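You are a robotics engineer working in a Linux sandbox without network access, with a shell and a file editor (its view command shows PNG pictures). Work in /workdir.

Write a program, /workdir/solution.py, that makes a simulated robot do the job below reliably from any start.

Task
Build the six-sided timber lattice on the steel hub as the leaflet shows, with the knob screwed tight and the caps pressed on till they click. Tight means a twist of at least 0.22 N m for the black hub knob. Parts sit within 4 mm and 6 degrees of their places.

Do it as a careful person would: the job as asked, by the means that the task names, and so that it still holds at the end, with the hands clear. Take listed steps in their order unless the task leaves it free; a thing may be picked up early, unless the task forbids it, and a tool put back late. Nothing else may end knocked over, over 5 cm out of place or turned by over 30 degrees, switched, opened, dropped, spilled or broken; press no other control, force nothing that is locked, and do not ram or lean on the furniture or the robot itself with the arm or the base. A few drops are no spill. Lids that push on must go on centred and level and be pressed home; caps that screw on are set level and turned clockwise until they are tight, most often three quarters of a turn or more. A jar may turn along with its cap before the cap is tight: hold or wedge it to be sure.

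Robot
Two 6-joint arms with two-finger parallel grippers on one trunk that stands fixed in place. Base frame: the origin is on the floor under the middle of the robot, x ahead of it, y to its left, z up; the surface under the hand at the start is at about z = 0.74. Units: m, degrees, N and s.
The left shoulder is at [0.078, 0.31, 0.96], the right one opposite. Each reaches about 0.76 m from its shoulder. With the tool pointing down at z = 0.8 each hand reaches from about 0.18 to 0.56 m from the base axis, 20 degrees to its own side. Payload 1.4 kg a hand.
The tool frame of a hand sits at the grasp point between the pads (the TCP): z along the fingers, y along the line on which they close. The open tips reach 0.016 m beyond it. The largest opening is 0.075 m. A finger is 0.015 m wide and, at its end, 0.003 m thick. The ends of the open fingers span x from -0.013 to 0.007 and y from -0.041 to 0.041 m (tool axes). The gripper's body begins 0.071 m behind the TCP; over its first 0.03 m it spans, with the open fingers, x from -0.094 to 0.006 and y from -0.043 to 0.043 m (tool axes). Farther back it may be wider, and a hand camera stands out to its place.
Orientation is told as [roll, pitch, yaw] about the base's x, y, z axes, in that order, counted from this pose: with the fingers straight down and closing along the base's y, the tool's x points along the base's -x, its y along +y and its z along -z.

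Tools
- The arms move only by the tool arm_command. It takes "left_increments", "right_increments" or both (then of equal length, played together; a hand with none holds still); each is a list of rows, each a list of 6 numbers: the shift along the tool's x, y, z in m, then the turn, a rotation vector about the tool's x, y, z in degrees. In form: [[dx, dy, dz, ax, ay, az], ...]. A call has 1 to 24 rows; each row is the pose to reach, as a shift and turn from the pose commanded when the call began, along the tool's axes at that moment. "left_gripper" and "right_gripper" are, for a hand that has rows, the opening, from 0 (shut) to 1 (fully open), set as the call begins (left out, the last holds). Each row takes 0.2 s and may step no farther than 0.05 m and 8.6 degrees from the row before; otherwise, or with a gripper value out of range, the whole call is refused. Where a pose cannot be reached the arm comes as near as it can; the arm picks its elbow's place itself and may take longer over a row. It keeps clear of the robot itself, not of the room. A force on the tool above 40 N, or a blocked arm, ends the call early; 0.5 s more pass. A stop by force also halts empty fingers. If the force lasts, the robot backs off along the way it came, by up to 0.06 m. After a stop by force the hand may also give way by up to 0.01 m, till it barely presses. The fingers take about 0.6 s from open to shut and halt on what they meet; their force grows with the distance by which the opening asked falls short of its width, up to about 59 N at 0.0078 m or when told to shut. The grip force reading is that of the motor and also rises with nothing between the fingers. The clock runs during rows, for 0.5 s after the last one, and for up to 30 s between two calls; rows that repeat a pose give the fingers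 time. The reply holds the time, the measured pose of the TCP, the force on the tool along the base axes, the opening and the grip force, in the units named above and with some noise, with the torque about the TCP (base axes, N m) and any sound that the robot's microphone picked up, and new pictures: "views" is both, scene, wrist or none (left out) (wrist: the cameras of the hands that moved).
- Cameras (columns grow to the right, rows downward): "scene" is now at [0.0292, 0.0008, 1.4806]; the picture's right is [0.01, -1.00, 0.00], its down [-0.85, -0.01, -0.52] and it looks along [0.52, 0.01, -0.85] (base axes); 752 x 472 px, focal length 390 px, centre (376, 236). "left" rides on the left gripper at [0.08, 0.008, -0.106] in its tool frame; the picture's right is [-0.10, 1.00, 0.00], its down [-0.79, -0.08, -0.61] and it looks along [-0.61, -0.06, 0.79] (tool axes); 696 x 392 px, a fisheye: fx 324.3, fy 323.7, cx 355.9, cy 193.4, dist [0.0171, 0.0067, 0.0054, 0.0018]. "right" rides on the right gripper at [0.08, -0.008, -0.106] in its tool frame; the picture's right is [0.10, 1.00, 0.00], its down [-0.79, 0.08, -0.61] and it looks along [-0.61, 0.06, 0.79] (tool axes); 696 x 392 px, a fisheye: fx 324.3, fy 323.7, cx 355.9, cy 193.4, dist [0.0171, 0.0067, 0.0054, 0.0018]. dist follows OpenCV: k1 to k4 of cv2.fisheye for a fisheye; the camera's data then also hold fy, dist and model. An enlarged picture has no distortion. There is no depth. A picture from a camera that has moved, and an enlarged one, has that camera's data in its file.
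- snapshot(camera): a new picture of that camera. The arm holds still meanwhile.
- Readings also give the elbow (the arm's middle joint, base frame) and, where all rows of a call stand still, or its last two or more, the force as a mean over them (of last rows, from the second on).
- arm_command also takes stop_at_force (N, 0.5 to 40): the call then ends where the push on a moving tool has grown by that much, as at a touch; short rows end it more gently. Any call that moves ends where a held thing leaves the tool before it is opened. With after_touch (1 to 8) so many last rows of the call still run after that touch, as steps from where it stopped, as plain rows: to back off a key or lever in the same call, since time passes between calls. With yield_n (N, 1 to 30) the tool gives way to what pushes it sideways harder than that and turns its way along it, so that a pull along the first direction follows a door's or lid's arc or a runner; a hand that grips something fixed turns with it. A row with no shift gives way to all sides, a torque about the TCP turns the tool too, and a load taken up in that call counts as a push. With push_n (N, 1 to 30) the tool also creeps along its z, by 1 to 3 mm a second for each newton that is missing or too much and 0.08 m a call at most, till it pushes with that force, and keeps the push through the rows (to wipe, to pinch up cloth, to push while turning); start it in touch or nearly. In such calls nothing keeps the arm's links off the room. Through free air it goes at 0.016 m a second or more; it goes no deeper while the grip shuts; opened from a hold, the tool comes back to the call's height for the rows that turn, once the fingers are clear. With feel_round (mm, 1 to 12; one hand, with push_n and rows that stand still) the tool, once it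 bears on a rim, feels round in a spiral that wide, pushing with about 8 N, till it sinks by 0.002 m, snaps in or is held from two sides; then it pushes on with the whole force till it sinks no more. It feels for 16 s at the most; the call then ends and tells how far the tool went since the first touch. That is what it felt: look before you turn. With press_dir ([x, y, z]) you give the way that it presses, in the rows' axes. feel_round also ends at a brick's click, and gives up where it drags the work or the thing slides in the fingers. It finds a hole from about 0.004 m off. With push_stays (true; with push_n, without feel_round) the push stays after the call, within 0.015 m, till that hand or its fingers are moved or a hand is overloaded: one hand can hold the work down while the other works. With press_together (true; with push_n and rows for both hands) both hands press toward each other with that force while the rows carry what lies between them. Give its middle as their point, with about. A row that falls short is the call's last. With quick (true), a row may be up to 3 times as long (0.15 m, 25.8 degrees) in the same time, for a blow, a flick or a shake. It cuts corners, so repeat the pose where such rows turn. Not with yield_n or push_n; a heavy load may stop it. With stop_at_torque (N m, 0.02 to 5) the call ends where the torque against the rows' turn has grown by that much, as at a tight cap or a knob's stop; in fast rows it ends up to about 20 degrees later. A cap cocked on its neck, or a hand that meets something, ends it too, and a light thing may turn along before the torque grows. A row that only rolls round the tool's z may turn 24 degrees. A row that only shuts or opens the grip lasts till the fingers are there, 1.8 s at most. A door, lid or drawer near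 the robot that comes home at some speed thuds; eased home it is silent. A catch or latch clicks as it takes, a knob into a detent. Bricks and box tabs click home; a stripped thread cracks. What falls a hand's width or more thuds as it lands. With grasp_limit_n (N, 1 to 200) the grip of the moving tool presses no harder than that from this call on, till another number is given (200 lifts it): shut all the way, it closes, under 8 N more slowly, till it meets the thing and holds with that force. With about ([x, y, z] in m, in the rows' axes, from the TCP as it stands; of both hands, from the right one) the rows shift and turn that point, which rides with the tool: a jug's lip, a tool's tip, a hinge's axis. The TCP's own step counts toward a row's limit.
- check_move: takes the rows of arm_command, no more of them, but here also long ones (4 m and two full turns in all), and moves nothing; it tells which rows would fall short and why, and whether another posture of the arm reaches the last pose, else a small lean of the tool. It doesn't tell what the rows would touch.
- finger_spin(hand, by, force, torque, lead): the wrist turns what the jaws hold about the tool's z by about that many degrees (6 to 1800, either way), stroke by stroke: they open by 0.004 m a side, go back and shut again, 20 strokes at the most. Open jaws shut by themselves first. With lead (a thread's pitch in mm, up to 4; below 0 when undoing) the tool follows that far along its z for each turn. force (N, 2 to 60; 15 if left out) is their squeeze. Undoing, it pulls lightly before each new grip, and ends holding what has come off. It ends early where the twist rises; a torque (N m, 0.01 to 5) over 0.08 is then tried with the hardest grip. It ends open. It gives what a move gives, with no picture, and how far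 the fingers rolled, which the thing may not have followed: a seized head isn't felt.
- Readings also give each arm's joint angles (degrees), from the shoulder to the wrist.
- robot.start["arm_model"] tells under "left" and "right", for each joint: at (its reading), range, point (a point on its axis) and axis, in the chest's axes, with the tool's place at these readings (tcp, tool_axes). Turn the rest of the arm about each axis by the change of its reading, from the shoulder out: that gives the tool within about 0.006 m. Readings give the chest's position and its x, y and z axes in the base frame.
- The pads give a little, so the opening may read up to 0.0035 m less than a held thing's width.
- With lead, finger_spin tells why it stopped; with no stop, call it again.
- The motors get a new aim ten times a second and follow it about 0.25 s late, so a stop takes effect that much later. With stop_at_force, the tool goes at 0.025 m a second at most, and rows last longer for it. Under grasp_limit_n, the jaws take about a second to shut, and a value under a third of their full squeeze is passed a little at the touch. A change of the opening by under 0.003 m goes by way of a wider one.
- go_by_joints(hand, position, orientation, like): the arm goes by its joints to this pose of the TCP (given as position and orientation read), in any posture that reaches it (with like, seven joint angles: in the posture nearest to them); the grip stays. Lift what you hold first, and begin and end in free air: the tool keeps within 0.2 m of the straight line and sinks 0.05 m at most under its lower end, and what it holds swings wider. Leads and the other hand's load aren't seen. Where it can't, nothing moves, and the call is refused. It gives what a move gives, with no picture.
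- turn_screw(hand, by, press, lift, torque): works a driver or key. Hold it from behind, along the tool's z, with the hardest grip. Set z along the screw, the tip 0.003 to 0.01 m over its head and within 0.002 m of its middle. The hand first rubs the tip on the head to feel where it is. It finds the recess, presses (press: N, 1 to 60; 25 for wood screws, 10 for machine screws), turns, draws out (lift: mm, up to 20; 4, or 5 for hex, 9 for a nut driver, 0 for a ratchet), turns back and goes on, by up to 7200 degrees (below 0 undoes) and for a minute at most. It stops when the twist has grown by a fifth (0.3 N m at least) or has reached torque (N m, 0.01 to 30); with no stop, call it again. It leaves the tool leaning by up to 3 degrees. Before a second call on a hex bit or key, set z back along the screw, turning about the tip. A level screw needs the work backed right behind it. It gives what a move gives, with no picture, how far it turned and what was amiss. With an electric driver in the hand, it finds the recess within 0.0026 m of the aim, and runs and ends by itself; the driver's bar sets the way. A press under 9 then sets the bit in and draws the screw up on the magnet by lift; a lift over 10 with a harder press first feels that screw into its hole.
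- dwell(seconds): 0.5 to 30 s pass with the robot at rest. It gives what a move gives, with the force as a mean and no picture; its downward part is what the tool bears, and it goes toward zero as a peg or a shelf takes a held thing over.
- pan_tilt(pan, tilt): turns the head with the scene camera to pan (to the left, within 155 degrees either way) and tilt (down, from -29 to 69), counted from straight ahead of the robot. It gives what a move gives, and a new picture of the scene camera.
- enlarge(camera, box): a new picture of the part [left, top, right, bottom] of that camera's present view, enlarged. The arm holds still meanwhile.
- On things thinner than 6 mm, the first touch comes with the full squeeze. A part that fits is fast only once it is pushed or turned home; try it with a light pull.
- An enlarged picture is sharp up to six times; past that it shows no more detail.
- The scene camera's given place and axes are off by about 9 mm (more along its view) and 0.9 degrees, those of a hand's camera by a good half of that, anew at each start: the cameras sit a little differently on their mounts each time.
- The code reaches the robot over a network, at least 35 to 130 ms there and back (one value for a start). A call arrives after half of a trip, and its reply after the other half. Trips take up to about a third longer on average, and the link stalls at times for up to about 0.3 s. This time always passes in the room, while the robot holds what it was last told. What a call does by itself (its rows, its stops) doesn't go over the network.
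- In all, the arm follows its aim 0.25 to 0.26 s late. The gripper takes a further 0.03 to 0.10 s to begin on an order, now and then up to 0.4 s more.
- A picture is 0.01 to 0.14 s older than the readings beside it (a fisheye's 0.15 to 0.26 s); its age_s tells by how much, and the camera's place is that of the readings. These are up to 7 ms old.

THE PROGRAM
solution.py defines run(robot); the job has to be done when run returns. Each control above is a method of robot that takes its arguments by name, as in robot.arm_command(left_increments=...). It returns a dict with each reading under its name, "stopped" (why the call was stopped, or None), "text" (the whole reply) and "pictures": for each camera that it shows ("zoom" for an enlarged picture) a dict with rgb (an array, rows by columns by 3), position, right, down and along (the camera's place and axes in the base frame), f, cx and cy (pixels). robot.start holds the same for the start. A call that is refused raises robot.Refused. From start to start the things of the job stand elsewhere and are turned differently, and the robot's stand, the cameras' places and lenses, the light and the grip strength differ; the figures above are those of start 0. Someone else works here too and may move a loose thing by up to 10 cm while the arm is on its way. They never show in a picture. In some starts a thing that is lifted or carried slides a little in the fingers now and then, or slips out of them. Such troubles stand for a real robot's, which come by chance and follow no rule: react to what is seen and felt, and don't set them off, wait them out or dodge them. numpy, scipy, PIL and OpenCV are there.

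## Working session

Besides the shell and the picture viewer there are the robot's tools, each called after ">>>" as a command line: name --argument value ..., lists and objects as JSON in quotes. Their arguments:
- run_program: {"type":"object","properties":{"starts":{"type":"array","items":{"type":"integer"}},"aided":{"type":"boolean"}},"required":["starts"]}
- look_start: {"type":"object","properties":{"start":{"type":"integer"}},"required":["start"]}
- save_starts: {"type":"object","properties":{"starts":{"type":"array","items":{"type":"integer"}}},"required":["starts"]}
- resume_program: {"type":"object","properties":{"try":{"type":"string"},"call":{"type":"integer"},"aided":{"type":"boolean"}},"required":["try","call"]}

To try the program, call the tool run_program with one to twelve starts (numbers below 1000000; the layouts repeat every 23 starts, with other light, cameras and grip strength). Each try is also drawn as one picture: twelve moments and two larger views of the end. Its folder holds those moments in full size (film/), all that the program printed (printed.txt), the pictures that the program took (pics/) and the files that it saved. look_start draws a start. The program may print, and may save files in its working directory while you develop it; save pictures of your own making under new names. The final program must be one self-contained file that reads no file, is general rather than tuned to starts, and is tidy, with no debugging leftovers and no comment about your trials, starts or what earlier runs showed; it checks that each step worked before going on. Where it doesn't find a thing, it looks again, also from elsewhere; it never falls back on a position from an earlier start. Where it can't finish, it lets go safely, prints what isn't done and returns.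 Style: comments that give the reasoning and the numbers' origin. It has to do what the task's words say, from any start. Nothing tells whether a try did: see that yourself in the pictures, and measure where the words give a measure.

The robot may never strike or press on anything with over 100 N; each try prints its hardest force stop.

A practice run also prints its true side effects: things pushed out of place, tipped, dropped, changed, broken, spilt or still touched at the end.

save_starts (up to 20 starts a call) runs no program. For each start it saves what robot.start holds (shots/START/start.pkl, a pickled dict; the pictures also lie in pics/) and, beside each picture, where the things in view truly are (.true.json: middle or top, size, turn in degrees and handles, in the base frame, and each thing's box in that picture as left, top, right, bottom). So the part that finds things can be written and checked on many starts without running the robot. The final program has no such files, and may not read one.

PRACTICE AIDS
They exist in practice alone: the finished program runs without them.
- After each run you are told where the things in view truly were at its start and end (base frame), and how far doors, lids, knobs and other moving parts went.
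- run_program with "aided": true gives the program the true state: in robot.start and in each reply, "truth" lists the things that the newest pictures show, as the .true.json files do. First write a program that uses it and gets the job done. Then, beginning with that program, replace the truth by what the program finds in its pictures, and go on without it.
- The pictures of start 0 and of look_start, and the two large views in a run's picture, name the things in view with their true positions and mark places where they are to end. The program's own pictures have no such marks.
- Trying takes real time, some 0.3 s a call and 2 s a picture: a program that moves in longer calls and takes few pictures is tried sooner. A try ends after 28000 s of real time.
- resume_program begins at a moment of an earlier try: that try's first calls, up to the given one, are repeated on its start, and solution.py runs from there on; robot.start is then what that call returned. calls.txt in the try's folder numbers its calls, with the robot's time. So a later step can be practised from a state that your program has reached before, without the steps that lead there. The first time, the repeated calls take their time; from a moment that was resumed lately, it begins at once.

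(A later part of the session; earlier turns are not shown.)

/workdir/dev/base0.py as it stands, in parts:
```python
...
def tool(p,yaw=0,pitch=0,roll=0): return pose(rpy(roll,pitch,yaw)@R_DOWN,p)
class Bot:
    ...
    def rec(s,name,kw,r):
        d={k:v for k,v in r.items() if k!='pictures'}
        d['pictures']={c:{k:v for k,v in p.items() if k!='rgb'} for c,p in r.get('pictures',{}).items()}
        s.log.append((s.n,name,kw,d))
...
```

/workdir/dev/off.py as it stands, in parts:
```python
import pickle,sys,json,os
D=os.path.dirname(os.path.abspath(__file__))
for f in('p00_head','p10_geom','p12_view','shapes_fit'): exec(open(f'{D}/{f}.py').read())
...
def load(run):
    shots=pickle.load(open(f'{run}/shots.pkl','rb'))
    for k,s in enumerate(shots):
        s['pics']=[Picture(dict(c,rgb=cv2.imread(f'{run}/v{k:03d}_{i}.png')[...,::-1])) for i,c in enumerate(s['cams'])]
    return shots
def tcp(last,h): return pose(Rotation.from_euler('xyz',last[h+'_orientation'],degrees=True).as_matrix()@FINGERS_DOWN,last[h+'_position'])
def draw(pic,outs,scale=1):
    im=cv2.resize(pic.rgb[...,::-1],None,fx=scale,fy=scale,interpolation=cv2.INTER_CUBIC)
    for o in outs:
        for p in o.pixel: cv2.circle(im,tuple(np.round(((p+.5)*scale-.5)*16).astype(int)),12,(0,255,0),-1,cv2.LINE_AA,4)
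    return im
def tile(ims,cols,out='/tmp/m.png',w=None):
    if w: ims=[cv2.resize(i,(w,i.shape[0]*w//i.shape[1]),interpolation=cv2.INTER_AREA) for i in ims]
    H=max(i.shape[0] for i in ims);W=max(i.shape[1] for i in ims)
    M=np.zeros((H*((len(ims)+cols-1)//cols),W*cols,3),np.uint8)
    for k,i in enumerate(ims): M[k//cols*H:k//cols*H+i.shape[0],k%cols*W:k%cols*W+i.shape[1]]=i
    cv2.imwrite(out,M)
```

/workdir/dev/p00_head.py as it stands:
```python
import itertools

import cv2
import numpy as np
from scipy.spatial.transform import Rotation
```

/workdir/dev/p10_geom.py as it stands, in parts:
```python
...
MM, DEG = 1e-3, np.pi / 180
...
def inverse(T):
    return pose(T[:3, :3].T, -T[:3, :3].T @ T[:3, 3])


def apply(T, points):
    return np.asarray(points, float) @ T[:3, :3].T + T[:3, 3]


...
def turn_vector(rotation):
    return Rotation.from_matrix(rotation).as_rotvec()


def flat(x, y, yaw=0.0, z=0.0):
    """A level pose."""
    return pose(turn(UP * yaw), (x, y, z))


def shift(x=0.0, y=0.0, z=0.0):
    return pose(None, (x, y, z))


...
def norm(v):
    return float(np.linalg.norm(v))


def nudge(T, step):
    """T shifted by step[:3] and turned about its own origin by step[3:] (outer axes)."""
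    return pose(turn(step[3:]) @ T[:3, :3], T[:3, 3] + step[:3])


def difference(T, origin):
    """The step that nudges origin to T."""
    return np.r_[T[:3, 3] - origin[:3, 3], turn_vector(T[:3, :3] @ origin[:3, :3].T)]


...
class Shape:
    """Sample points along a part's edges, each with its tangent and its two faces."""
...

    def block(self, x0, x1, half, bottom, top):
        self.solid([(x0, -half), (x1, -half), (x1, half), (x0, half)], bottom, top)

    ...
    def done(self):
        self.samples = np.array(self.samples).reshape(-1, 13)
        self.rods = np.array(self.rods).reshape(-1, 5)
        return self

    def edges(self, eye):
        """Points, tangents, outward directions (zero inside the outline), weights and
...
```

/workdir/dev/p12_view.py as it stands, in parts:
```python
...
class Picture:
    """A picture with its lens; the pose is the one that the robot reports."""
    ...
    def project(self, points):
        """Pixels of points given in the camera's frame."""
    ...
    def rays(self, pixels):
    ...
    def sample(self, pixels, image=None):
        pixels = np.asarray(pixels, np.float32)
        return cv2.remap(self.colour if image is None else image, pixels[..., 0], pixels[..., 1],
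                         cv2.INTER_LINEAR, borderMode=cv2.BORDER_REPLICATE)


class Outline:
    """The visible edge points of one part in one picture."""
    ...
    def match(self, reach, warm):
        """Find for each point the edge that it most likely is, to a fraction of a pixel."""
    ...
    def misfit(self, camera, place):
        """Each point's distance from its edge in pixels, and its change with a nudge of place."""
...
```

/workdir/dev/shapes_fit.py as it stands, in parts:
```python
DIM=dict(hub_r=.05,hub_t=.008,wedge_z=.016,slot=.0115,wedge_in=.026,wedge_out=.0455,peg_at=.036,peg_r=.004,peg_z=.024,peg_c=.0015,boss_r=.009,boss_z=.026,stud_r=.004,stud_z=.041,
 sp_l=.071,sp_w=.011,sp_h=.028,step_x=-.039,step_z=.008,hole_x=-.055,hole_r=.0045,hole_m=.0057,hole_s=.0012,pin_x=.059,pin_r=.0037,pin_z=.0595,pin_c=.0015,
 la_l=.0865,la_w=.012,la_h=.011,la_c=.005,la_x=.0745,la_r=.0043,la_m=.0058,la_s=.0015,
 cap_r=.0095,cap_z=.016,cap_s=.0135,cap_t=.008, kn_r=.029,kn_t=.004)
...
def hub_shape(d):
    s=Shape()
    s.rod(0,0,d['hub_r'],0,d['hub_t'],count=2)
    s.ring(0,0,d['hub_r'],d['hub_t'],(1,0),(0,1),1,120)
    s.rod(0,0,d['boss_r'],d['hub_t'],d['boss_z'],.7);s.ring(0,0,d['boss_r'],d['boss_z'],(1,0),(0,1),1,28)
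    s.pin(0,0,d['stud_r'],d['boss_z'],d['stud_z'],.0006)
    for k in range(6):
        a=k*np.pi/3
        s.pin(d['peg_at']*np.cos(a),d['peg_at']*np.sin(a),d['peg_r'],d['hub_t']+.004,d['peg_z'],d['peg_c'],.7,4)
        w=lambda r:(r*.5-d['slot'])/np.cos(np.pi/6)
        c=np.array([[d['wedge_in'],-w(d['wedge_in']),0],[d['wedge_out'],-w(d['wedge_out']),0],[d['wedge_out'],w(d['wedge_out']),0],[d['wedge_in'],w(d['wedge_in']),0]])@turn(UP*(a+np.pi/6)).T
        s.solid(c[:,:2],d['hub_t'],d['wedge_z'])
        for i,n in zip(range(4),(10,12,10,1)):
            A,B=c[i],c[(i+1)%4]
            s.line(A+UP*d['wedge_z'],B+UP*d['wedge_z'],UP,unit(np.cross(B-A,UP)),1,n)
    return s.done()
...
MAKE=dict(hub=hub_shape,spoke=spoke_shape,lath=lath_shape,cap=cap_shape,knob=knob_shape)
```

View /tmp/m.png

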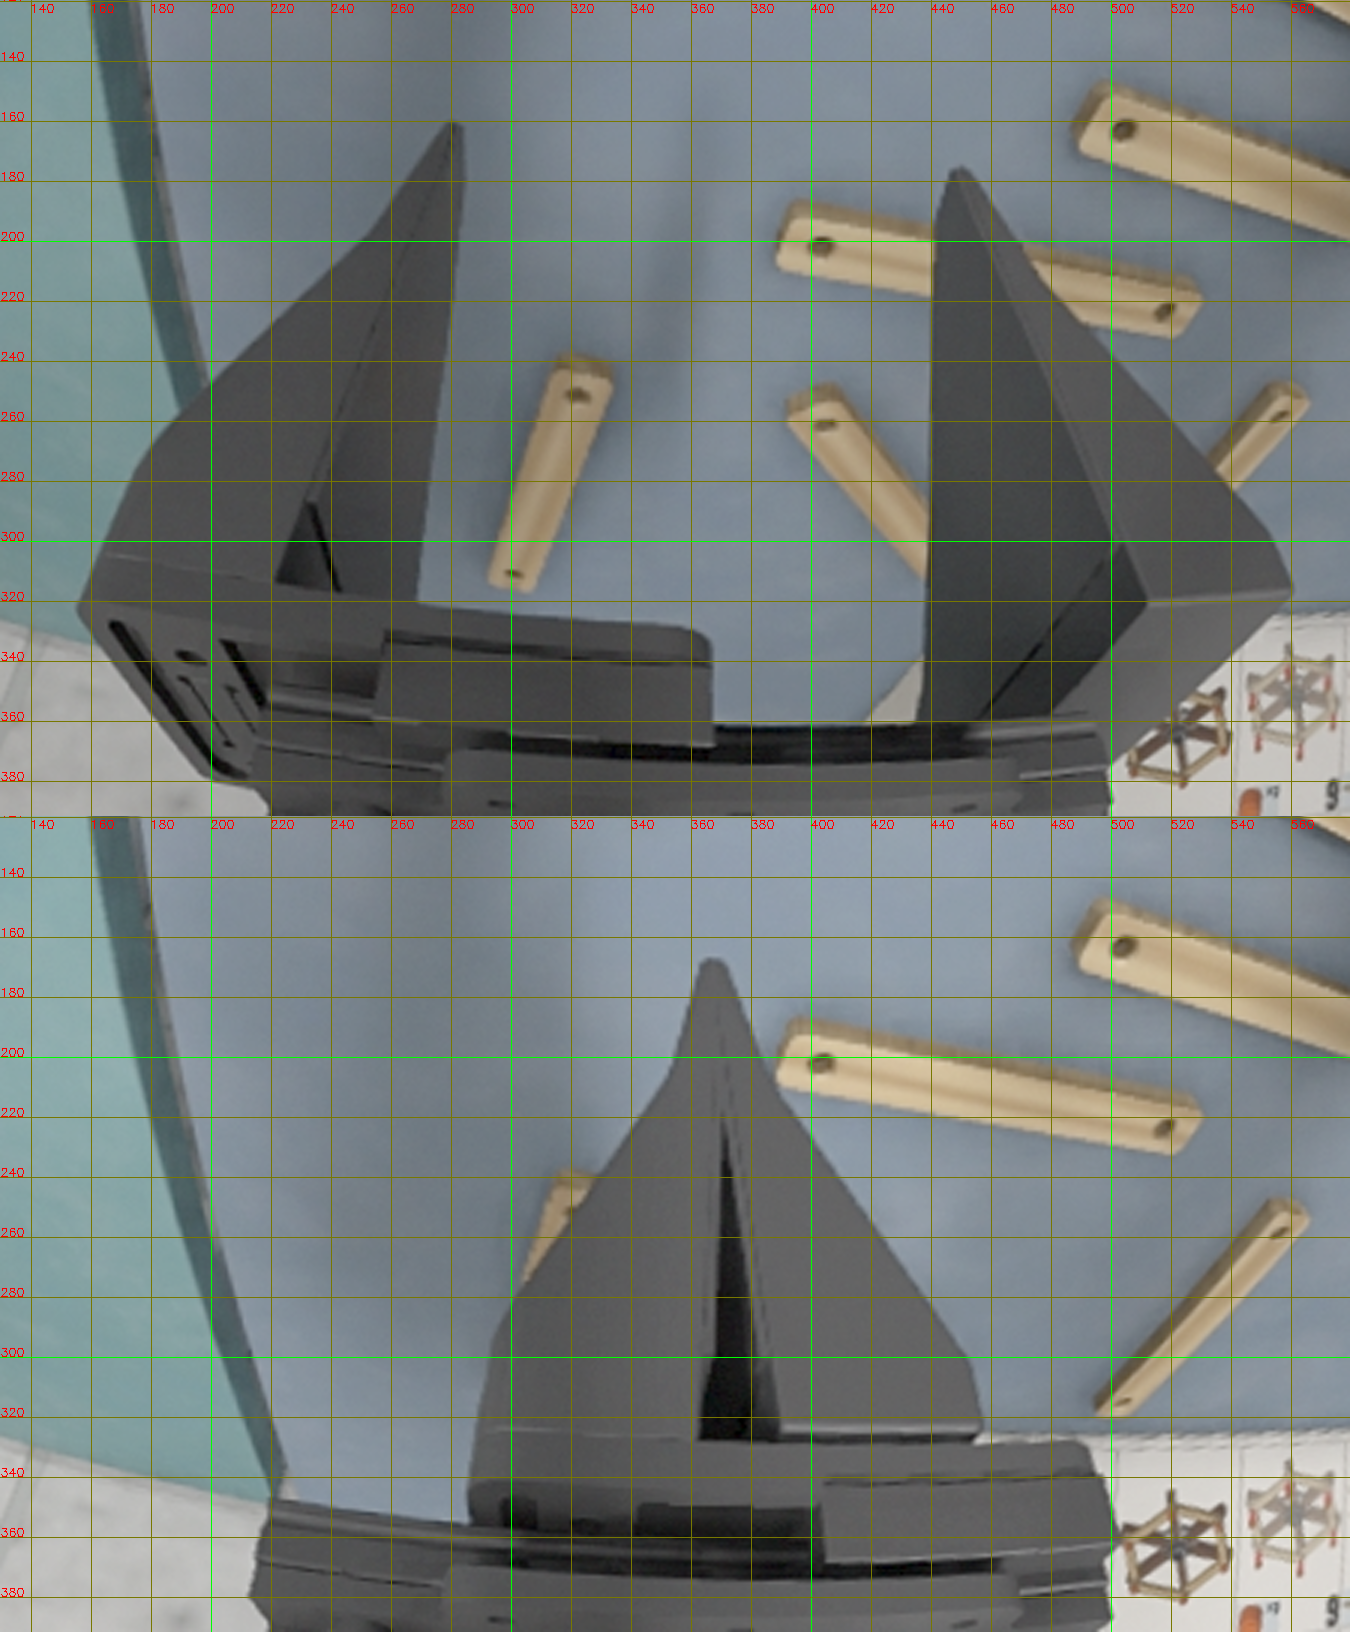

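```bash
cat > /tmp/a.py <<'EOF'
exec(open('/workdir/dev/off.py').read().replace('__file__',"'/workdir/dev/off.py'"))
S=load('/workdir/runs/005_start1')
p=S[58]['pics'][0]
M=inverse(tcp(S[58]['last'],'right'))@p.pose;print(M)
o=M[:3,3]
for s,a,b in((-1,(281,160.5),(365,167)),(-1,(252,198),(353,207)),(-1,(180,269),(294,294)),(-1,(156,322),(286,346)),(1,(450,175.5),(369,167)),(1,(483,222),(390,213)),(1,(553,296),(453,302)),(1,(561,318),(457,323)),(1,(512,320),(390,324)),(-1,(360,329),(488,328))):
    r1,r2=M[:3,:3]@p.rays(a),M[:3,:3]@p.rays(b)
    d=np.array([0,s*.03755,0]);t=np.linalg.lstsq(np.c_[r1,-r2],d,rcond=None)[0]
    print(s,(o+t[1]*r2)*1000,(o+t[0]*r1-d)*1000)
for s,a in((-1,(285,180)),(-1,(277,260)),(-1,(269,320)),(1,(441,198)),(1,(440,260)),(1,(436,358)),(1,(446,176.5)),(-1,(283.5,161))):
    r=M[:3,:3]@p.rays(a);print(s,1000*(o+r*(s*.03755-o[1])/r[1]))
for st in range(12):
    s=pickle.load(open(f'/workdir/shots/{st}/start.pkl','rb'))
    print(st,[np.r_[m[:3,3]*1000,np.degrees(turn_vector(m[:3,:3]))].round(1) for m in [inverse(tcp(s,h))@Picture(s['pictures'][h]).pose for h in('left','right')]])
EOF
python3 /tmp/a.py
```

```text
[[ 0.0989 -0.7866 -0.6095  0.0801]
 [ 0.9951  0.0787  0.0599 -0.0073]
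 [ 0.0008 -0.6124  0.7905 -0.1063]
 [ 0.      0.      0.      1.    ]]
-1 [ 2.0547  4.6454 14.3926] [ 2.0266  4.6455 14.3744]
-1 [  3.9509  -0.6829 -15.9568] [  4.1894  -0.6803 -15.7557]
-1 [ -1.0073 -17.4876 -52.1327] [  0.7536 -17.21   -49.4403]
-1 [  0.9501 -17.3821 -70.1882] [  1.2711 -17.366  -69.4789]
1 [ 3.1597  6.2513 12.961 ] [ 2.7714  6.2457 12.7108]
1 [  3.6236  12.9533 -17.4029] [  2.795   12.9217 -18.1092]
1 [  2.6942  29.4408 -54.9912] [  3.095   29.4264 -54.3754]
1 [  3.2324  28.9865 -62.5962] [  2.917   28.9759 -63.143 ]
1 [  3.0996   9.6678 -62.7869] [  3.2651   9.6647 -62.4924]
-1 [  1.7006  39.246  -63.8561] [  1.6882  39.246  -63.8791]
-1 [-31.3349 -37.55    45.3348]
-1 [-61.1944 -37.55     9.8138]
-1 [-72.4649 -37.55   -22.7196]
1 [-0.8357 37.55   -0.0623]
1 [-17.3344  37.55   -20.7849]
1 [-41.2544  37.55   -54.0429]
1 [ 9.1139 37.55    1.8983]
-1 [-16.6405 -37.55    42.8764]
0 [array([  80.4,    7.9, -106.8,  -28.5,  -31.3,   91.8]), array([  79.7,   -8.2, -106.1,  -30.6,  -27.6,   81.1])]
1 [array([  78.9,    8.4, -106.7,  -28.4,  -31.4,   91.7]), array([  79.9,   -7.1, -106.1,  -30.6,  -27.8,   81. ])]
2 [array([  80.5,    8.2, -106.9,  -28.4,  -31.5,   91.7]), array([  79.9,   -8.3, -106.1,  -30.6,  -27.8,   81. ])]
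3 [array([  80. ,    7.5, -107.1,  -28.5,  -31.3,   91.8]), array([  79.3,   -8.6, -105.9,  -30.7,  -27.6,   81. ])]
4 [array([  78.7,    8.2, -107. ,  -28.4,  -31.5,   91.7]), array([  79.5,   -7.1, -106.1,  -30.5,  -27.7,   81. ])]
5 [array([  78.9,    8.5, -106.7,  -28.4,  -31.3,   91.7]), array([  81.5,   -7.2, -104.7,  -30.5,  -27.7,   81. ])]
6 [array([  79.8,    7.8, -107. ,  -28.5,  -31.4,   91.8]), array([  79.3,   -8.3, -106.1,  -30.6,  -27.8,   81.1])]
7 [array([  79.4,    8.9, -106.9,  -28.4,  -31.3,   91.7]), array([  80.2,   -7.9, -105.7,  -30.6,  -27.7,   81. ])]
8 [array([  76.9,    7. , -102.9,  -28.4,  -31.4,   91.7]), array([  79.2,   -7.9, -106. ,  -30.5,  -27.8,   81.1])]
9 [array([  78.8,    8.2, -106.8,  -28.5,  -31.2,   91.9]), array([  79.8,   -7.1, -106.1,  -30.6,  -27.6,   81.2])]
10 [array([  79. ,    7.7, -106.7,  -28.3,  -31.4,   91.8]), array([  79.3,   -7.3, -106.3,  -30.6,  -27.7,   81.1])]
11 [array([  79.3,    6.9, -107. ,  -28.4,  -31.3,   91.7]), array([  79. ,   -7.9, -105.9,  -30.5,  -27.7,   81.1])]
```

```bash
cd /workdir/dev && python3 - <<'EOF'
s=open('p10_geom.py').read()
s=s.replace('''    def block(self, x0''','''    def hull(self, points):
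        planes = np.unique(ConvexHull(points).equations.round(9), axis=0)
        self.solids.append(planes * [1, 1, 1, -1])

    def block(self, x0''')
open('p10_geom.py','w').write(s)
s=open('p00_head.py').read()
s=s.replace("from scipy.spatial.transform","from scipy.spatial import ConvexHull\nfrom scipy.spatial.transform")
open('p00_head.py','w').write(s)
EOF
cat >> shapes_fit.py <<'EOF'
def finger_shape(side):
    s=Shape();m=np.array([1,side,1])*MM
    s.hull(m*np.array([(6,0,16),(6,2,16),(2,0,16),(2,2,16),(6,6.5,-15),(6,0,-15),(-26,0,-15),(-26,6.5,-15),(-12,0,2)]))
    s.hull(m*np.array([(6,6.5,-15),(6,0,-15),(-26,0,-15),(-26,6.5,-15),(6,23.5,-52),(6,23.5,-70),(6,0,-70),(-75,0,-70),(-75,23.5,-70)]))
    return s.done()
def palm_shape():
    s=Shape();s.block(-.094,.006,.06,-.11,-.061);return s.done()
FING=[finger_shape(-1),finger_shape(1)];PALM=palm_shape()
def hand_solids(tool,opening): return [(FING[0],tool@shift(y=-opening/2)),(FING[1],tool@shift(y=opening/2)),(PALM,tool)]
EOF
cat > ba.py <<'EOF'
from off import *
import time
rng=np.random.default_rng(0)
def tintmap(p,blur):
    c=p.colour;t=(c[...,0]-c[...,2])/(c.mean(2)+12)
    return cv2.GaussianBlur(np.clip(t,-.15,.25),(0,0),blur)
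def coarse(p,cam,objs,others,sig):
    L=np.diag(sig)
    for blur,n in((10,4000),(8,2000),(6,1500),(4,1000),(3,1000),(2,1000)):
        blur*=p.focal[0]/324
        W=[];N=[]
        for sh,T in objs:
            o=Outline(p,cam,sh,T,others,limit=60);W.append(apply(T,o.point[o.rim]));N.append(o.normal[o.rim])
        W=np.vstack(W);N=np.vstack(N)
        px=p.project(apply(inverse(cam),W))
        J=np.array([(p.project(apply(inverse(nudge(cam,1e-5*e)),W))-px)/1e-5 for e in np.eye(6)])
        d=rng.standard_normal((n,6))@L.T
        q=px+(d@J.reshape(6,-1)).reshape(n,-1,2);m=tintmap(p,blur/2)
        sc=(p.sample(q-blur*.7*N,m)-p.sample(q+blur*.7*N,m)).mean(1)
        el=d[np.argsort(-sc)[:30]]
        cam=nudge(cam,el[:10].mean(0));L=np.linalg.cholesky(np.cov(el.T)*1.3+1e-10*np.eye(6))
    return cam
def terms(o,cam,T,sig,soft):
    rate,J,px=o.misfit(cam,T);r=((px-o.target)*o.normal).sum(1)
    w=o.weight*o.trust/(1+(r/soft)**2)**2/sig**2
    return rate,J,r,w
def camJ(J,cam,T):
    return -np.c_[J[:,:3],J[:,3:]+np.cross(T[:3,3]-cam[:3,3],J[:,:3])]
if __name__=='__main__':
    S=load('/workdir/runs/005_start1')
    tr=json.load(open('/workdir/shots/1/pics/000_scene.true.json'))['things']
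    SH={k:f(DIM) for k,f in MAKE.items()}
    objs=[[[k for k in SH if k in t['name']][0],flat(*t['centre'][:2],np.radians(t['yaw']),.74)] for t in tr]
    cams=[];ims=[]
    for k,s in enumerate(S):
        p=s['pics'][0];h=s['h'];cam=p.pose
        if h!='scene': s['hand']=inverse(cam)@tcp(s['last'],h)@shift(y=.0055*(h=='right'))
        oth=lambda cam:[] if h=='scene' else hand_solids(cam@s['hand'],s['last'][h+'_opening'])
        cam=coarse(p,cam,[(SH[n],T) for n,T in objs],oth(cam),[.012]*3+[.05]*3)
        for reach in(8,6,4,3,3):
            O=[(Outline(p,cam,SH[n],T,oth(cam)),T,n) for n,T in objs];O=[x for x in O if len(x[0])>5]
            for o,T,n in O:o.match(reach,n in('spoke','lath','cap'))
            for it in range(3):
                H=np.diag([1e4]*3+[1e3]*3);g=np.zeros(6);tot=0;cnt=0
                for o,T,n in O:
                    _,J,r,w=terms(o,cam,T,1,reach/1.5);J=camJ(J,cam,T);H+=J.T@(J*w[:,None]);g+=J.T@(w*r);tot+=((abs(r)<1.5)*(o.trust>.3)).sum();cnt+=len(r)
                cam=nudge(cam,-np.linalg.solve(H,g))
        d=difference(cam,p.pose);print(k,h,s['tag'],'%.2f'%(tot/cnt),cnt,(d[:3]*1000).round(1),np.degrees(d[3:]).round(2))
        cams.append(cam)
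    pickle.dump((cams,objs,[s.get('hand') for s in S]),open('ba0.pkl','wb'))
EOF
time python3 ba.py
```

```text
0 scene  0.88 1519 [  4.9   6.2 -18.4] [-0.21  1.1  -0.57]
1 left hub 0.82 2020 [12.  14.   8.8] [ 1.22  4.   -0.83]
2 left hub 0.85 2018 [ 6.1 17.3  2.8] [ 3.07  4.17 -1.39]
3 left hub 0.77 604 [18.8  9.7  3.8] [ 1.58  4.2  -0.89]
4 left hub 0.82 1023 [ 9.2  7.5 -1.5] [ 0.54  3.83 -1.31]
5 left hub 0.77 1152 [6.  9.9 5.2] [ 0.97  4.34 -1.24]
6 left hub 0.76 1336 [ 4.5 15.4  0.6] [ 3.33  4.59 -0.58]
7 left spoke 0.84 1474 [14.   4.7  6.8] [-3.22  3.24 -0.96]
8 left spoke 0.84 1767 [ 8.4 -4.  -1.6] [-3.48  2.41 -1.37]
9 left spoke 0.82 1149 [11.9 -1.2 -5.3] [-3.7   2.42 -0.94]
10 left spoke 0.80 1099 [ 6.3 -0.1  9.1] [-4.04  2.77 -1.38]
11 left spoke 0.81 993 [-1.2 -1.1  4.9] [-2.32  4.85 -0.95]
12 left spoke 0.81 600 [ 1.1 -6.4  1.6] [-2.41  4.71 -0.58]
13 left spoke 0.82 602 [ 0.8 -7.2  1.9] [-2.43  4.65 -0.72]
14 left cap 0.78 1156 [12.9  1.9  2.2] [-4.47  2.15 -0.76]
15 left cap 0.82 1508 [12.2 -7.9 -4.4] [-4.4   0.95 -1.33]
16 left cap 0.64 314 [ 1.  -9.8  3.5] [-3.92  3.35 -1.34]
17 left cal 0.83 1062 [6.6 9.4 7.2] [-1.09  4.14 -1.01]
18 left cal 0.80 1005 [2.7 2.3 6.8] [-1.68  4.88 -1.27]
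19 left cal 0.82 900 [11.9  5.2 -2.8] [-1.31  4.27 -0.81]
20 left cal 0.81 554 [  1.4  -3.5 -10.2] [-3.88  3.59 -1.6 ]
21 left cal 0.83 1646 [9.1 7.6 8.5] [-1.19  4.32 -1.19]
22 left cal 0.80 1086 [2.7 0.5 3.9] [-2.1   4.26 -1.29]
23 left cal 0.77 491 [ 3.2 -2.9 -0.8] [-2.71  4.46 -1.05]
24 left cal 0.81 1049 [15.5 12.9  8.3] [ 1.98  3.93 -0.91]
25 left cal 0.77 794 [19.2 15.7  5.7] [ 2.57  3.99 -1.02]
26 left cal 0.79 949 [15.9  8.6 -6.9] [ 2.5   3.97 -1.  ]
27 left cal 0.79 1264 [ 6.  14.5  1.7] [ 2.82  4.09 -1.28]
28 left cal 0.87 844 [21.5 16.1  5.1] [ 3.65  2.59 -0.91]
29 left cal 0.83 1846 [9.4 7.6 8. ] [-1.14  4.17 -1.26]
30 left cal 0.76 579 [1.8 5.  2.1] [-0.95  4.63 -1.61]
31 left cal 0.58 199 [ -2.7   8.5 -23.8] [ 1.23  0.66 -3.04]
32 left cal 0.92 824 [ 6.2 13.8  2. ] [ 1.16  4.42 -1.55]
33 right lath 0.84 1847 [ -3.8 -11.6  -1. ] [ 0.43 -1.51  3.43]
34 right lath 0.86 1877 [ -2.6 -12.4  -3.9] [-2.31 -0.91  3.05]
35 right lath 0.84 1029 [13.  -1.7  1.2] [-0.34 -0.47  3.67]
36 right lath 0.86 1449 [12.8 -3.5  0.5] [-0.93 -2.    3.5 ]
37 right lath 0.88 1232 [-11.3  -2.9  -3.5] [-1.2  -0.7   3.46]
38 right knob 0.86 684 [ -0.9 -10.8   0.4] [ 0.68 -0.52  4.07]
39 right knob 0.68 1120 [-4.7 -9.7 -3.4] [-1.82 -0.47  3.05]
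40 right knob 0.90 882 [12.3 -4.8 -1.7] [-0.69 -1.7   3.54]
41 right knob 0.94 326 [-13.8   4.3  -1.1] [-0.97  0.4   3.13]
42 right cal 0.79 1032 [ -4.5 -10.6   0.9] [-0.68 -0.73  3.31]
43 right cal 0.78 999 [12.6 -5.4  2.7] [-0.33 -0.49  3.36]
44 right cal 0.91 632 [-16.4   6.2  -0.5] [-0.84 -0.82  3.94]
45 right cal 0.87 532 [-11.5  -5.5  -0.1] [-0.36 -0.63  3.68]
46 right cal 0.85 1538 [ -3.9 -11.7  -1.3] [-0.54 -0.69  3.59]
47 right cal 0.84 1005 [13.8 -3.7  1.1] [-0.38 -0.71  3.49]
48 right cal 0.81 854 [11.4 11.7  2.2] [-0.78 -0.61  3.54]
49 right cal 0.87 1273 [  6.1 -10.2   0.8] [-0.8  -0.76  3.72]
50 right cal 0.81 1040 [ 6.3 -8.2 -1. ] [-0.85 -1.09  3.23]
51 right cal 0.84 1376 [13.4  7.8  0.6] [-0.9  -0.9   3.38]
52 right cal 0.85 1331 [-12.3  -4.4  -3.7] [-0.87 -1.08  3.83]
53 right cal 0.82 806 [10.9 -9.3 -4.2] [-0.63 -1.4   3.49]
54 right cal 0.85 1611 [-5.7 -9.3 -1.3] [-0.58 -0.84  3.72]
55 right cal 0.85 322 [-6.7 -8.6 -0.1] [-2.46 -0.03  2.8 ]
56 right cal 0.76 162 [-15.8   3.1  -5.2] [-3.83 -2.08 -4.59]
57 right cal 0.83 709 [  0.7 -11.3  -2.1] [-2.46 -1.09  2.99]
58 right fingers 0.86 1323 [ -3.6 -10.3  -0.7] [-0.22 -0.48  3.77]
59 right fingers 0.87 1282 [ -3.7 -10.3  -0.7] [-0.21 -0.5   3.77]
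60 right fingers 0.86 1187 [ -4.  -10.1  -1. ] [-0.22 -0.58  3.78]
61 right fingers 0.87 1244 [ -4.  -10.2  -0.8] [-0.23 -0.56  3.78]
real	1m2.513s
user	1m33.588s
sys	0m2.435s
```

```bash
cd /workdir/dev && cat > ba2.py <<'EOF'
from ba import *
S=load('/workdir/runs/005_start1')
cams,objs,hands=pickle.load(open('ba0.pkl','rb'))
def ground(k,i,px,z):
    p=S[k]['pics'][i];r=cams[k][:3,:3]@p.rays(px);o=cams[k][:3,3];return o+r*(z-o[2])/r[2]
prior=[T.copy() for n,T in objs]
g=ground(38,1,(1960-40-1392+92,396),.744);print(g)
objs.append(['knob',flat(g[0],g[1],0,.74)])
names=list(DIM);nd=len(names);dim0=np.array([DIM[n] for n in names]);dim=dim0.copy()
V=[k for k in range(len(S)) if k not in(31,56,39,59,60,61,13)]
no=len(objs);N=nd+3*no+6*len(S)+6
bias=np.zeros(6)
for rnd,reach in enumerate((3,3,2.5,2,1.5,1.5,1.2,1.2)):
    d=dict(zip(names,dim));SH={k:f(d) for k,f in MAKE.items()}
    SD={}
    for j,nm in enumerate(names):
        kind=dict(sp='spoke',st='spoke',ho='spoke',pi='spoke',la='lath',ca='cap',kn='knob').get(nm[:2],'hub')
        if nm.startswith('stud'):kind='hub'
        SD.setdefault(kind,[]).append((j,MAKE[kind](dict(d,**{nm:d[nm]+1e-5}))))
    H=np.zeros((N,N));G=np.zeros(N);stat={}
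    for k in V:
        s=S[k];h=s['h']
        for i,p in enumerate(s['pics']):
            cam=cams[k]@inverse(s['pics'][0].pose)@p.pose
            oth=[] if h=='scene' else hand_solids(cam@hands[k],s['last'][h+'_opening'])
            R=int(np.ceil(reach*(1 if i==0 else min(3,p.focal[0]/400))))
            for m,(n,T) in enumerate(objs):
                if i==0 and h=='scene': continue
                if norm(T[:3,3]-cam[:3,3])>.42 and h!='scene': continue
                o=Outline(p,cam,SH[n],T,oth+[(SH[a],b) for a,b in objs if b is not T and norm(b[:3,3]-T[:3,3])<.15],limit=700)
                if len(o)<8: continue
                o.match(max(R,2),n in('spoke','lath','cap'))
                rate,J,r,w=terms(o,cam,T,1,R/2)
                ty=2 if h=='scene' else min(i,1)
                r=r+o.normal@bias[2*ty:2*ty+2]
                eye=(inverse(T)@cam)[:3,3]
                close=o.scale.mean()>2.4
                Jd=np.array([((sh.edges(eye)[0][o.index]-o.point)@T[:3,:3].T*rate).sum(1)/1e-5*(close or names[j] in('la_l','la_x','sp_l','pin_x','hole_x')) for j,sh in SD[n]]).T
                A=np.c_[Jd,J[:,[0,1,5]],camJ(J,cam,T),o.normal]
                ix=np.r_[[j for j,_ in SD[n]],nd+3*m+np.arange(3),nd+3*no+6*k+np.arange(6),N-6+2*ty+np.arange(2)]
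                if i==0:w=w*.3
                H[np.ix_(ix,ix)]+=A.T@(A*w[:,None]);G[ix]+=A.T@(w*r)
                stat.setdefault((n,ty),[]).append((np.sum(w*r*r),w.sum(),((abs(r)<1.5)*(o.trust>.3)).sum(),len(r)))
    H[range(nd),range(nd)]+=1/.001**2;G[:nd]+=(dim-dim0)/.003**2
    for m,T0 in enumerate(prior):
        ix=nd+3*m+np.arange(3);wv=1/np.array([.0002,.0002,.005])**2;H[ix,ix]+=wv;G[ix]+=wv*difference(objs[m][1],T0)[[0,1,5]]
    H[range(N),range(N)]+=10;H[range(N-6,N),range(N-6,N)]+=[0,0,1e6,1e6,1e6,1e6]
    x=-np.linalg.solve(H,G);dim+=x[:nd];bias+=x[-6:]
    for m in range(no): e=x[nd+3*m:nd+3*m+3];objs[m][1]=nudge(objs[m][1],np.array([e[0],e[1],0,0,0,e[2]]))
    for k in V: cams[k]=nudge(cams[k],x[nd+3*no+6*k:][:6])
    print(rnd,bias,{k:'%.2f %.2f'%(np.sqrt(a[0]/a[1]),a[2]/a[3]) for k,a in((k,np.sum(v,0)) for k,v in sorted(stat.items()))})
print(' '.join('%s=%.2f'%(n,v*1000) for n,v in zip(names,dim)))
print([ (difference(objs[m][1],T0)[[0,1,5]]*[1000,1000,57.3]).round(1).tolist() for m,T0 in enumerate(prior)])
pickle.dump((cams,objs,hands,dict(zip(names,dim)),V),open('ba1.pkl','wb'))
ims=[]
for k in(2,1,8,9,36,15,41,40):
    p=S[k]['pics'][1];cam=cams[k];oth=hand_solids(cam@hands[k],.075)
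    ims.append(draw(p,[Outline(p,cam,SH[n],T,oth,limit=900) for n,T in objs]))
tile(ims[:6],3,w=600)
EOF
time python3 ba2.py
```

```text
[ 0.2835 -0.3086  0.744 ]
0 [-0.1177 -0.2892  0.      0.      0.     -0.    ] {('cap', 0): '0.77 0.71', ('cap', 1): '1.76 0.39', ('cap', 2): '1.14 0.71', ('hub', 0): '0.73 0.74', ('hub', 1): '1.92 0.39', ('hub', 2): '1.08 0.70', ('knob', 0): '0.98 0.23', ('knob', 1): '2.39 0.10', ('knob', 2): '2.77 0.09', ('lath', 0): '0.39 0.85', ('lath', 1): '1.07 0.68', ('lath', 2): '0.60 0.91', ('spoke', 0): '0.45 0.81', ('spoke', 1): '1.16 0.57', ('spoke', 2): '0.75 0.85'}
1 [-0.1038 -0.2464 -0.      0.      0.     -0.    ] {('cap', 0): '0.61 0.78', ('cap', 1): '1.16 0.61', ('cap', 2): '0.96 0.76', ('hub', 0): '0.66 0.83', ('hub', 1): '1.50 0.55', ('hub', 2): '0.87 0.85', ('knob', 0): '1.05 0.23', ('knob', 1): '2.36 0.09', ('knob', 2): '2.89 0.06', ('lath', 0): '0.37 0.90', ('lath', 1): '0.70 0.84', ('lath', 2): '0.37 0.97', ('spoke', 0): '0.41 0.83', ('spoke', 1): '0.63 0.80', ('spoke', 2): '0.64 0.88'}
2 [-0.0899 -0.2049 -0.      0.      0.     -0.    ] {('cap', 0): '0.55 0.78', ('cap', 1): '0.66 0.80', ('cap', 2): '0.82 0.80', ('hub', 0): '0.58 0.85', ('hub', 1): '1.13 0.69', ('hub', 2): '0.68 0.89', ('knob', 0): '1.10 0.24', ('knob', 1): '2.18 0.09', ('knob', 2): '2.47 0.05', ('lath', 0): '0.33 0.92', ('lath', 1): '0.52 0.89', ('lath', 2): '0.26 1.00', ('spoke', 0): '0.40 0.83', ('spoke', 1): '0.49 0.80', ('spoke', 2): '0.57 0.88'}
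3 [-0.0738 -0.1532 -0.      0.      0.     -0.    ] {('cap', 0): '0.42 0.77', ('cap', 1): '0.48 0.80', ('cap', 2): '0.67 0.80', ('hub', 0): '0.45 0.86', ('hub', 1): '0.85 0.77', ('hub', 2): '0.58 0.90', ('knob', 0): '0.78 0.25', ('knob', 1): '1.64 0.12', ('knob', 2): '1.99 0.10', ('lath', 0): '0.26 0.93', ('lath', 1): '0.41 0.90', ('lath', 2): '0.22 1.00', ('spoke', 0): '0.30 0.84', ('spoke', 1): '0.39 0.81', ('spoke', 2): '0.47 0.88'}
4 [-0.0737 -0.1519 -0.      0.      0.     -0.    ] {('cap', 0): '0.42 0.77', ('cap', 1): '0.39 0.79', ('cap', 2): '0.56 0.80', ('hub', 0): '0.45 0.85', ('hub', 1): '0.71 0.80', ('hub', 2): '0.51 0.90', ('knob', 0): '0.77 0.26', ('knob', 1): '1.41 0.10', ('knob', 2): '1.65 0.11', ('lath', 0): '0.25 0.93', ('lath', 1): '0.31 0.91', ('lath', 2): '0.20 1.00', ('spoke', 0): '0.29 0.84', ('spoke', 1): '0.32 0.81', ('spoke', 2): '0.38 0.89'}
5 [-0.0722 -0.1525 -0.      0.      0.     -0.    ] {('cap', 0): '0.42 0.77', ('cap', 1): '0.38 0.79', ('cap', 2): '0.58 0.77', ('hub', 0): '0.45 0.85', ('hub', 1): '0.68 0.82', ('hub', 2): '0.51 0.89', ('knob', 0): '0.77 0.27', ('knob', 1): '1.42 0.10', ('knob', 2): '1.60 0.11', ('lath', 0): '0.25 0.93', ('lath', 1): '0.30 0.91', ('lath', 2): '0.19 1.00', ('spoke', 0): '0.29 0.84', ('spoke', 1): '0.32 0.82', ('spoke', 2): '0.38 0.89'}
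6 [-0.0737 -0.1528 -0.      0.      0.     -0.    ] {('cap', 0): '0.42 0.77', ('cap', 1): '0.36 0.79', ('cap', 2): '0.43 0.77', ('hub', 0): '0.44 0.85', ('hub', 1): '0.59 0.83', ('hub', 2): '0.43 0.90', ('knob', 0): '0.77 0.27', ('knob', 1): '1.04 0.12', ('knob', 2): '1.20 0.14', ('lath', 0): '0.25 0.94', ('lath', 1): '0.29 0.91', ('lath', 2): '0.18 1.00', ('spoke', 0): '0.29 0.84', ('spoke', 1): '0.32 0.82', ('spoke', 2): '0.30 0.89'}
7 [-0.0736 -0.1506 -0.      0.      0.     -0.    ] {('cap', 0): '0.42 0.77', ('cap', 1): '0.36 0.79', ('cap', 2): '0.44 0.76', ('hub', 0): '0.44 0.85', ('hub', 1): '0.58 0.83', ('hub', 2): '0.42 0.91', ('knob', 0): '0.77 0.28', ('knob', 1): '1.01 0.12', ('knob', 2): '1.26 0.14', ('lath', 0): '0.25 0.94', ('lath', 1): '0.29 0.91', ('lath', 2): '0.19 1.00', ('spoke', 0): '0.29 0.84', ('spoke', 1): '0.31 0.82', ('spoke', 2): '0.30 0.89'}
hub_r=49.82 hub_t=7.19 wedge_z=16.20 slot=11.70 wedge_in=26.75 wedge_out=47.04 peg_at=37.06 peg_r=3.94 peg_z=23.36 peg_c=1.24 boss_r=8.91 boss_z=23.56 stud_r=3.93 stud_z=39.61 sp_l=70.89 sp_w=10.96 sp_h=27.48 step_x=-40.87 step_z=8.14 hole_x=-55.96 hole_r=4.39 hole_m=4.34 hole_s=0.82 pin_x=58.97 pin_r=3.88 pin_z=57.80 pin_c=0.64 la_l=86.34 la_w=11.94 la_h=10.53 la_c=5.09 la_x=72.41 la_r=4.55 la_m=4.57 la_s=1.30 cap_r=9.50 cap_z=14.73 cap_s=11.40 cap_t=8.01 kn_r=28.74 kn_t=5.55
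[[-0.2, 0.3, -0.3], [0.2, -0.3, -0.1], [0.5, 0.3, -0.1], [-0.0, 0.3, -0.1], [0.1, -0.5, -0.2], [0.1, -0.1, 0.2], [-0.3, 0.2, -0.1], [-0.2, -0.1, 0.2], [-0.2, -0.1, -0.2], [0.1, 0.1, -0.2], [0.1, -0.2, -0.1], [0.1, -0.1, -0.0], [-0.2, 0.6, 0.4], [-0.3, -0.2, -0.0], [-0.3, -0.3, -0.0], [0.5, 0.3, 0.0]]
real	1m4.087s
user	1m2.894s
sys	0m0.956s
```

View /tmp/m.png

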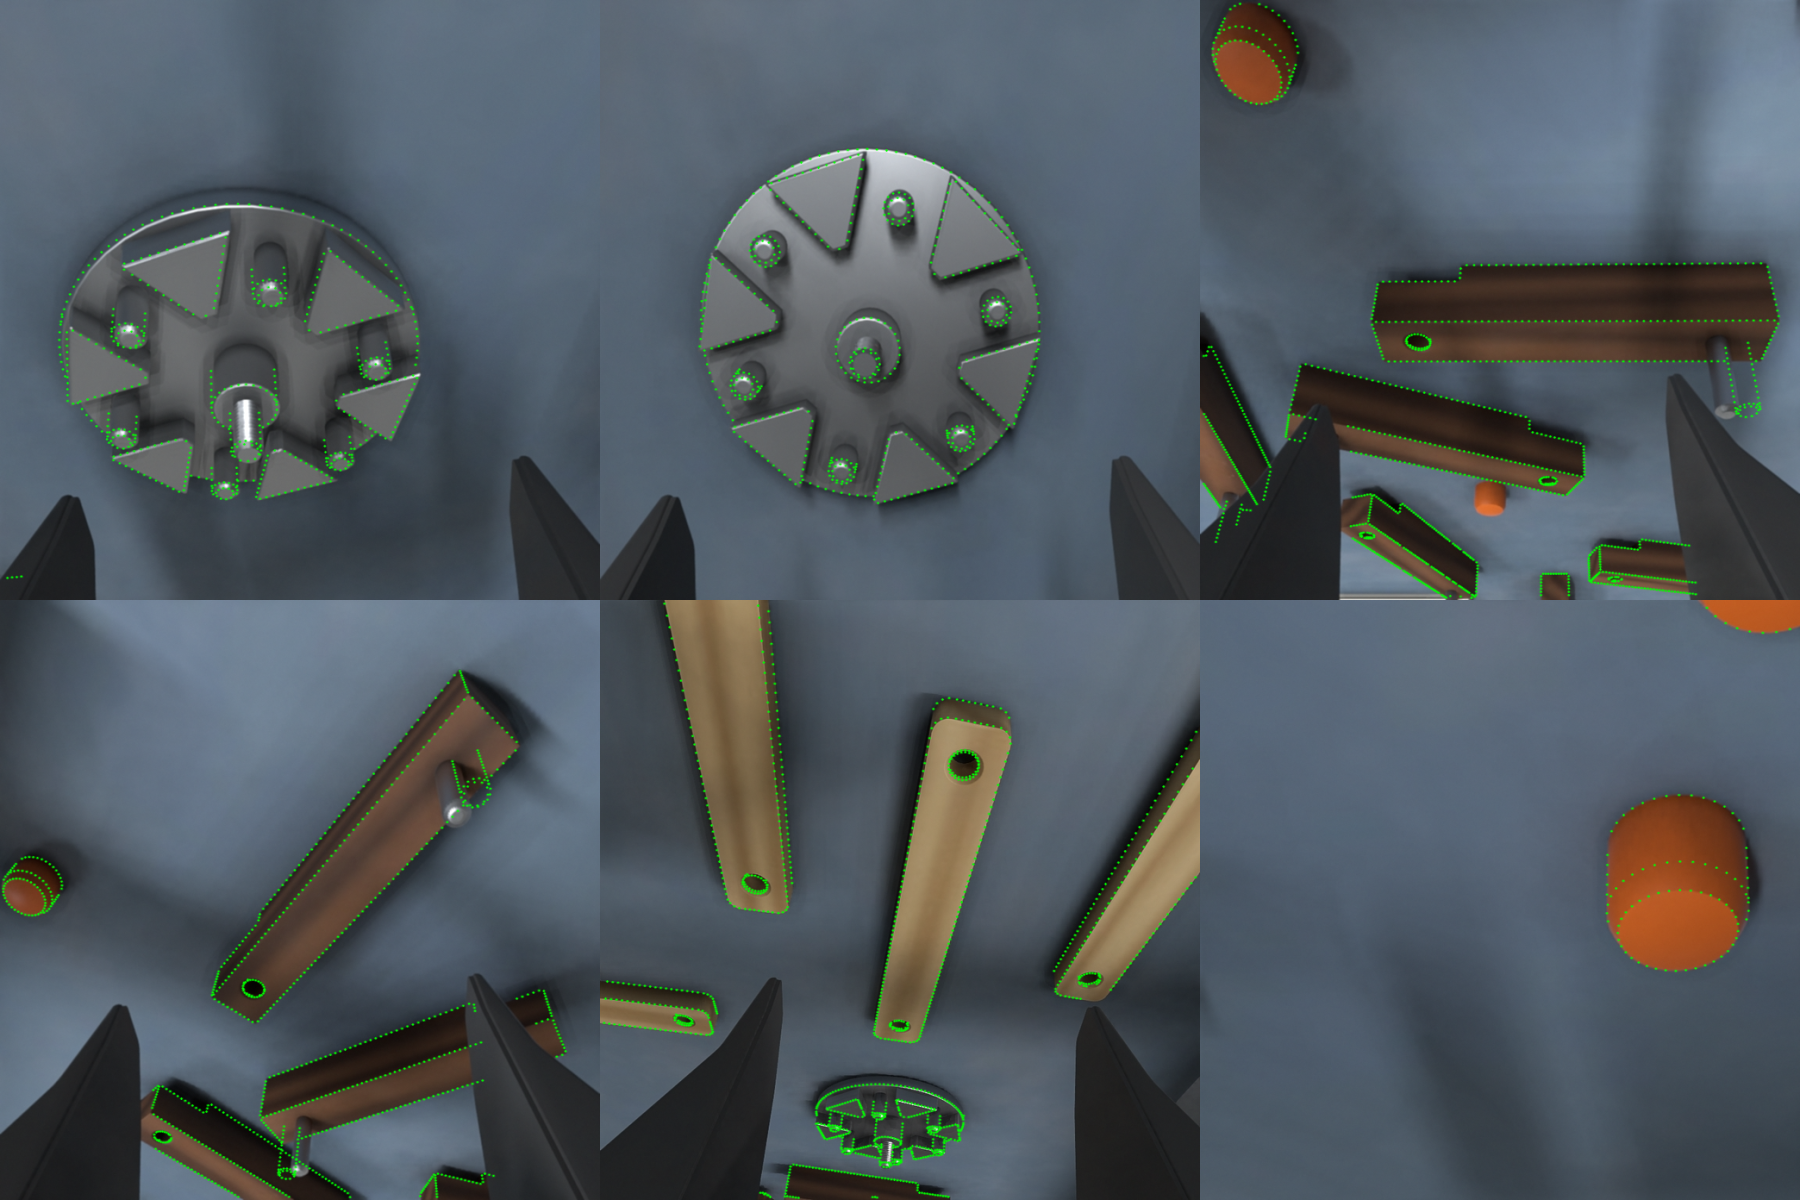

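```bash
cd /workdir/dev && python3 - <<'EOF'
s=open('ba2.py').read()
s=s.replace("cams,objs,hands=pickle.load(open('ba0.pkl','rb'))","prior=[T for n,T in pickle.load(open('ba0.pkl','rb'))[1]]\ncams,objs,hands,DIM,_=pickle.load(open('ba1.pkl','rb'));objs=objs[:-1]\nDIM.update(pin_x=.052,pin_r=.0038,pin_z=.0594,pin_c=.0013,hole_m=.0058,hole_s=.0014,la_m=.006,la_s=.0015,stud_z=.041,stud_c=.001,hub_t=.008,cap_z=.015)")
s=s.replace("prior=[T.copy() for n,T in objs]\n","")
s=s.replace("g=ground(38,1,(1960-40-1392+92,396),.744);print(g)","g=ground(41,1,((1407-1040)*696/520,(728-520)*696/520),.7445);print(g,ground(40,1,((851-520)*696/520,(868-520)*696/520),.7445))")
s=s.replace("'ba1.pkl','wb'","'ba2.pkl','wb'").replace("for k in(2,1,8,9,36,15,41,40)","for k in(8,9,36,41,40,4)").replace("    print(rnd,","    if rnd==7:print(rnd,").replace("w=600","w=500")
open('ba2.py','w').write(s)
s=open('shapes_fit.py').read()
s=s.replace("d['stud_z'],.0006)","d['stud_z'],d.get('stud_c',.001))")
open('shapes_fit.py','w').write(s)
EOF
python3 ba2.py
```

```text
[ 0.2845 -0.318   0.7445] [ 0.2846 -0.3239  0.7445]
7 [-0.0709 -0.134  -0.      0.      0.     -0.    ] {('cap', 0): '0.42 0.77', ('cap', 1): '0.36 0.79', ('cap', 2): '0.45 0.77', ('hub', 0): '0.44 0.85', ('hub', 1): '0.57 0.84', ('hub', 2): '0.42 0.91', ('knob', 0): '0.32 0.89', ('knob', 1): '0.66 0.63', ('knob', 2): '0.34 0.91', ('lath', 0): '0.27 0.88', ('lath', 1): '0.19 0.95', ('lath', 2): '0.24 0.96', ('spoke', 0): '0.28 0.87', ('spoke', 1): '0.31 0.88', ('spoke', 2): '0.28 0.91'}
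hub_r=49.82 hub_t=7.19 wedge_z=16.17 slot=11.69 wedge_in=26.74 wedge_out=47.05 peg_at=37.08 peg_r=3.95 peg_z=23.32 peg_c=1.25 boss_r=8.94 boss_z=23.33 stud_r=3.96 stud_z=40.14 sp_l=70.92 sp_w=10.96 sp_h=27.51 step_x=-40.90 step_z=8.13 hole_x=-56.02 hole_r=4.37 hole_m=4.54 hole_s=0.84 pin_x=52.00 pin_r=3.95 pin_z=59.13 pin_c=1.65 la_l=86.39 la_w=11.94 la_h=10.57 la_c=5.12 la_x=72.47 la_r=4.54 la_m=5.79 la_s=1.37 cap_r=9.51 cap_z=14.72 cap_s=11.35 cap_t=8.01 kn_r=29.03 kn_t=4.94 stud_c=1.03
[[-0.2, 0.3, -0.3], [0.2, -0.3, -0.1], [0.5, 0.4, -0.1], [-0.0, 0.2, -0.1], [0.1, -0.4, -0.2], [0.1, -0.1, 0.2], [-0.4, 0.2, -0.1], [-0.1, -0.1, 0.1], [-0.2, -0.2, -0.2], [0.0, 0.1, -0.2], [0.1, -0.3, -0.1], [0.2, -0.1, -0.0], [-0.2, 0.6, 0.4], [-0.3, -0.2, 0.0], [-0.3, -0.3, -0.0], [0.5, 0.3, 0.0]]
```

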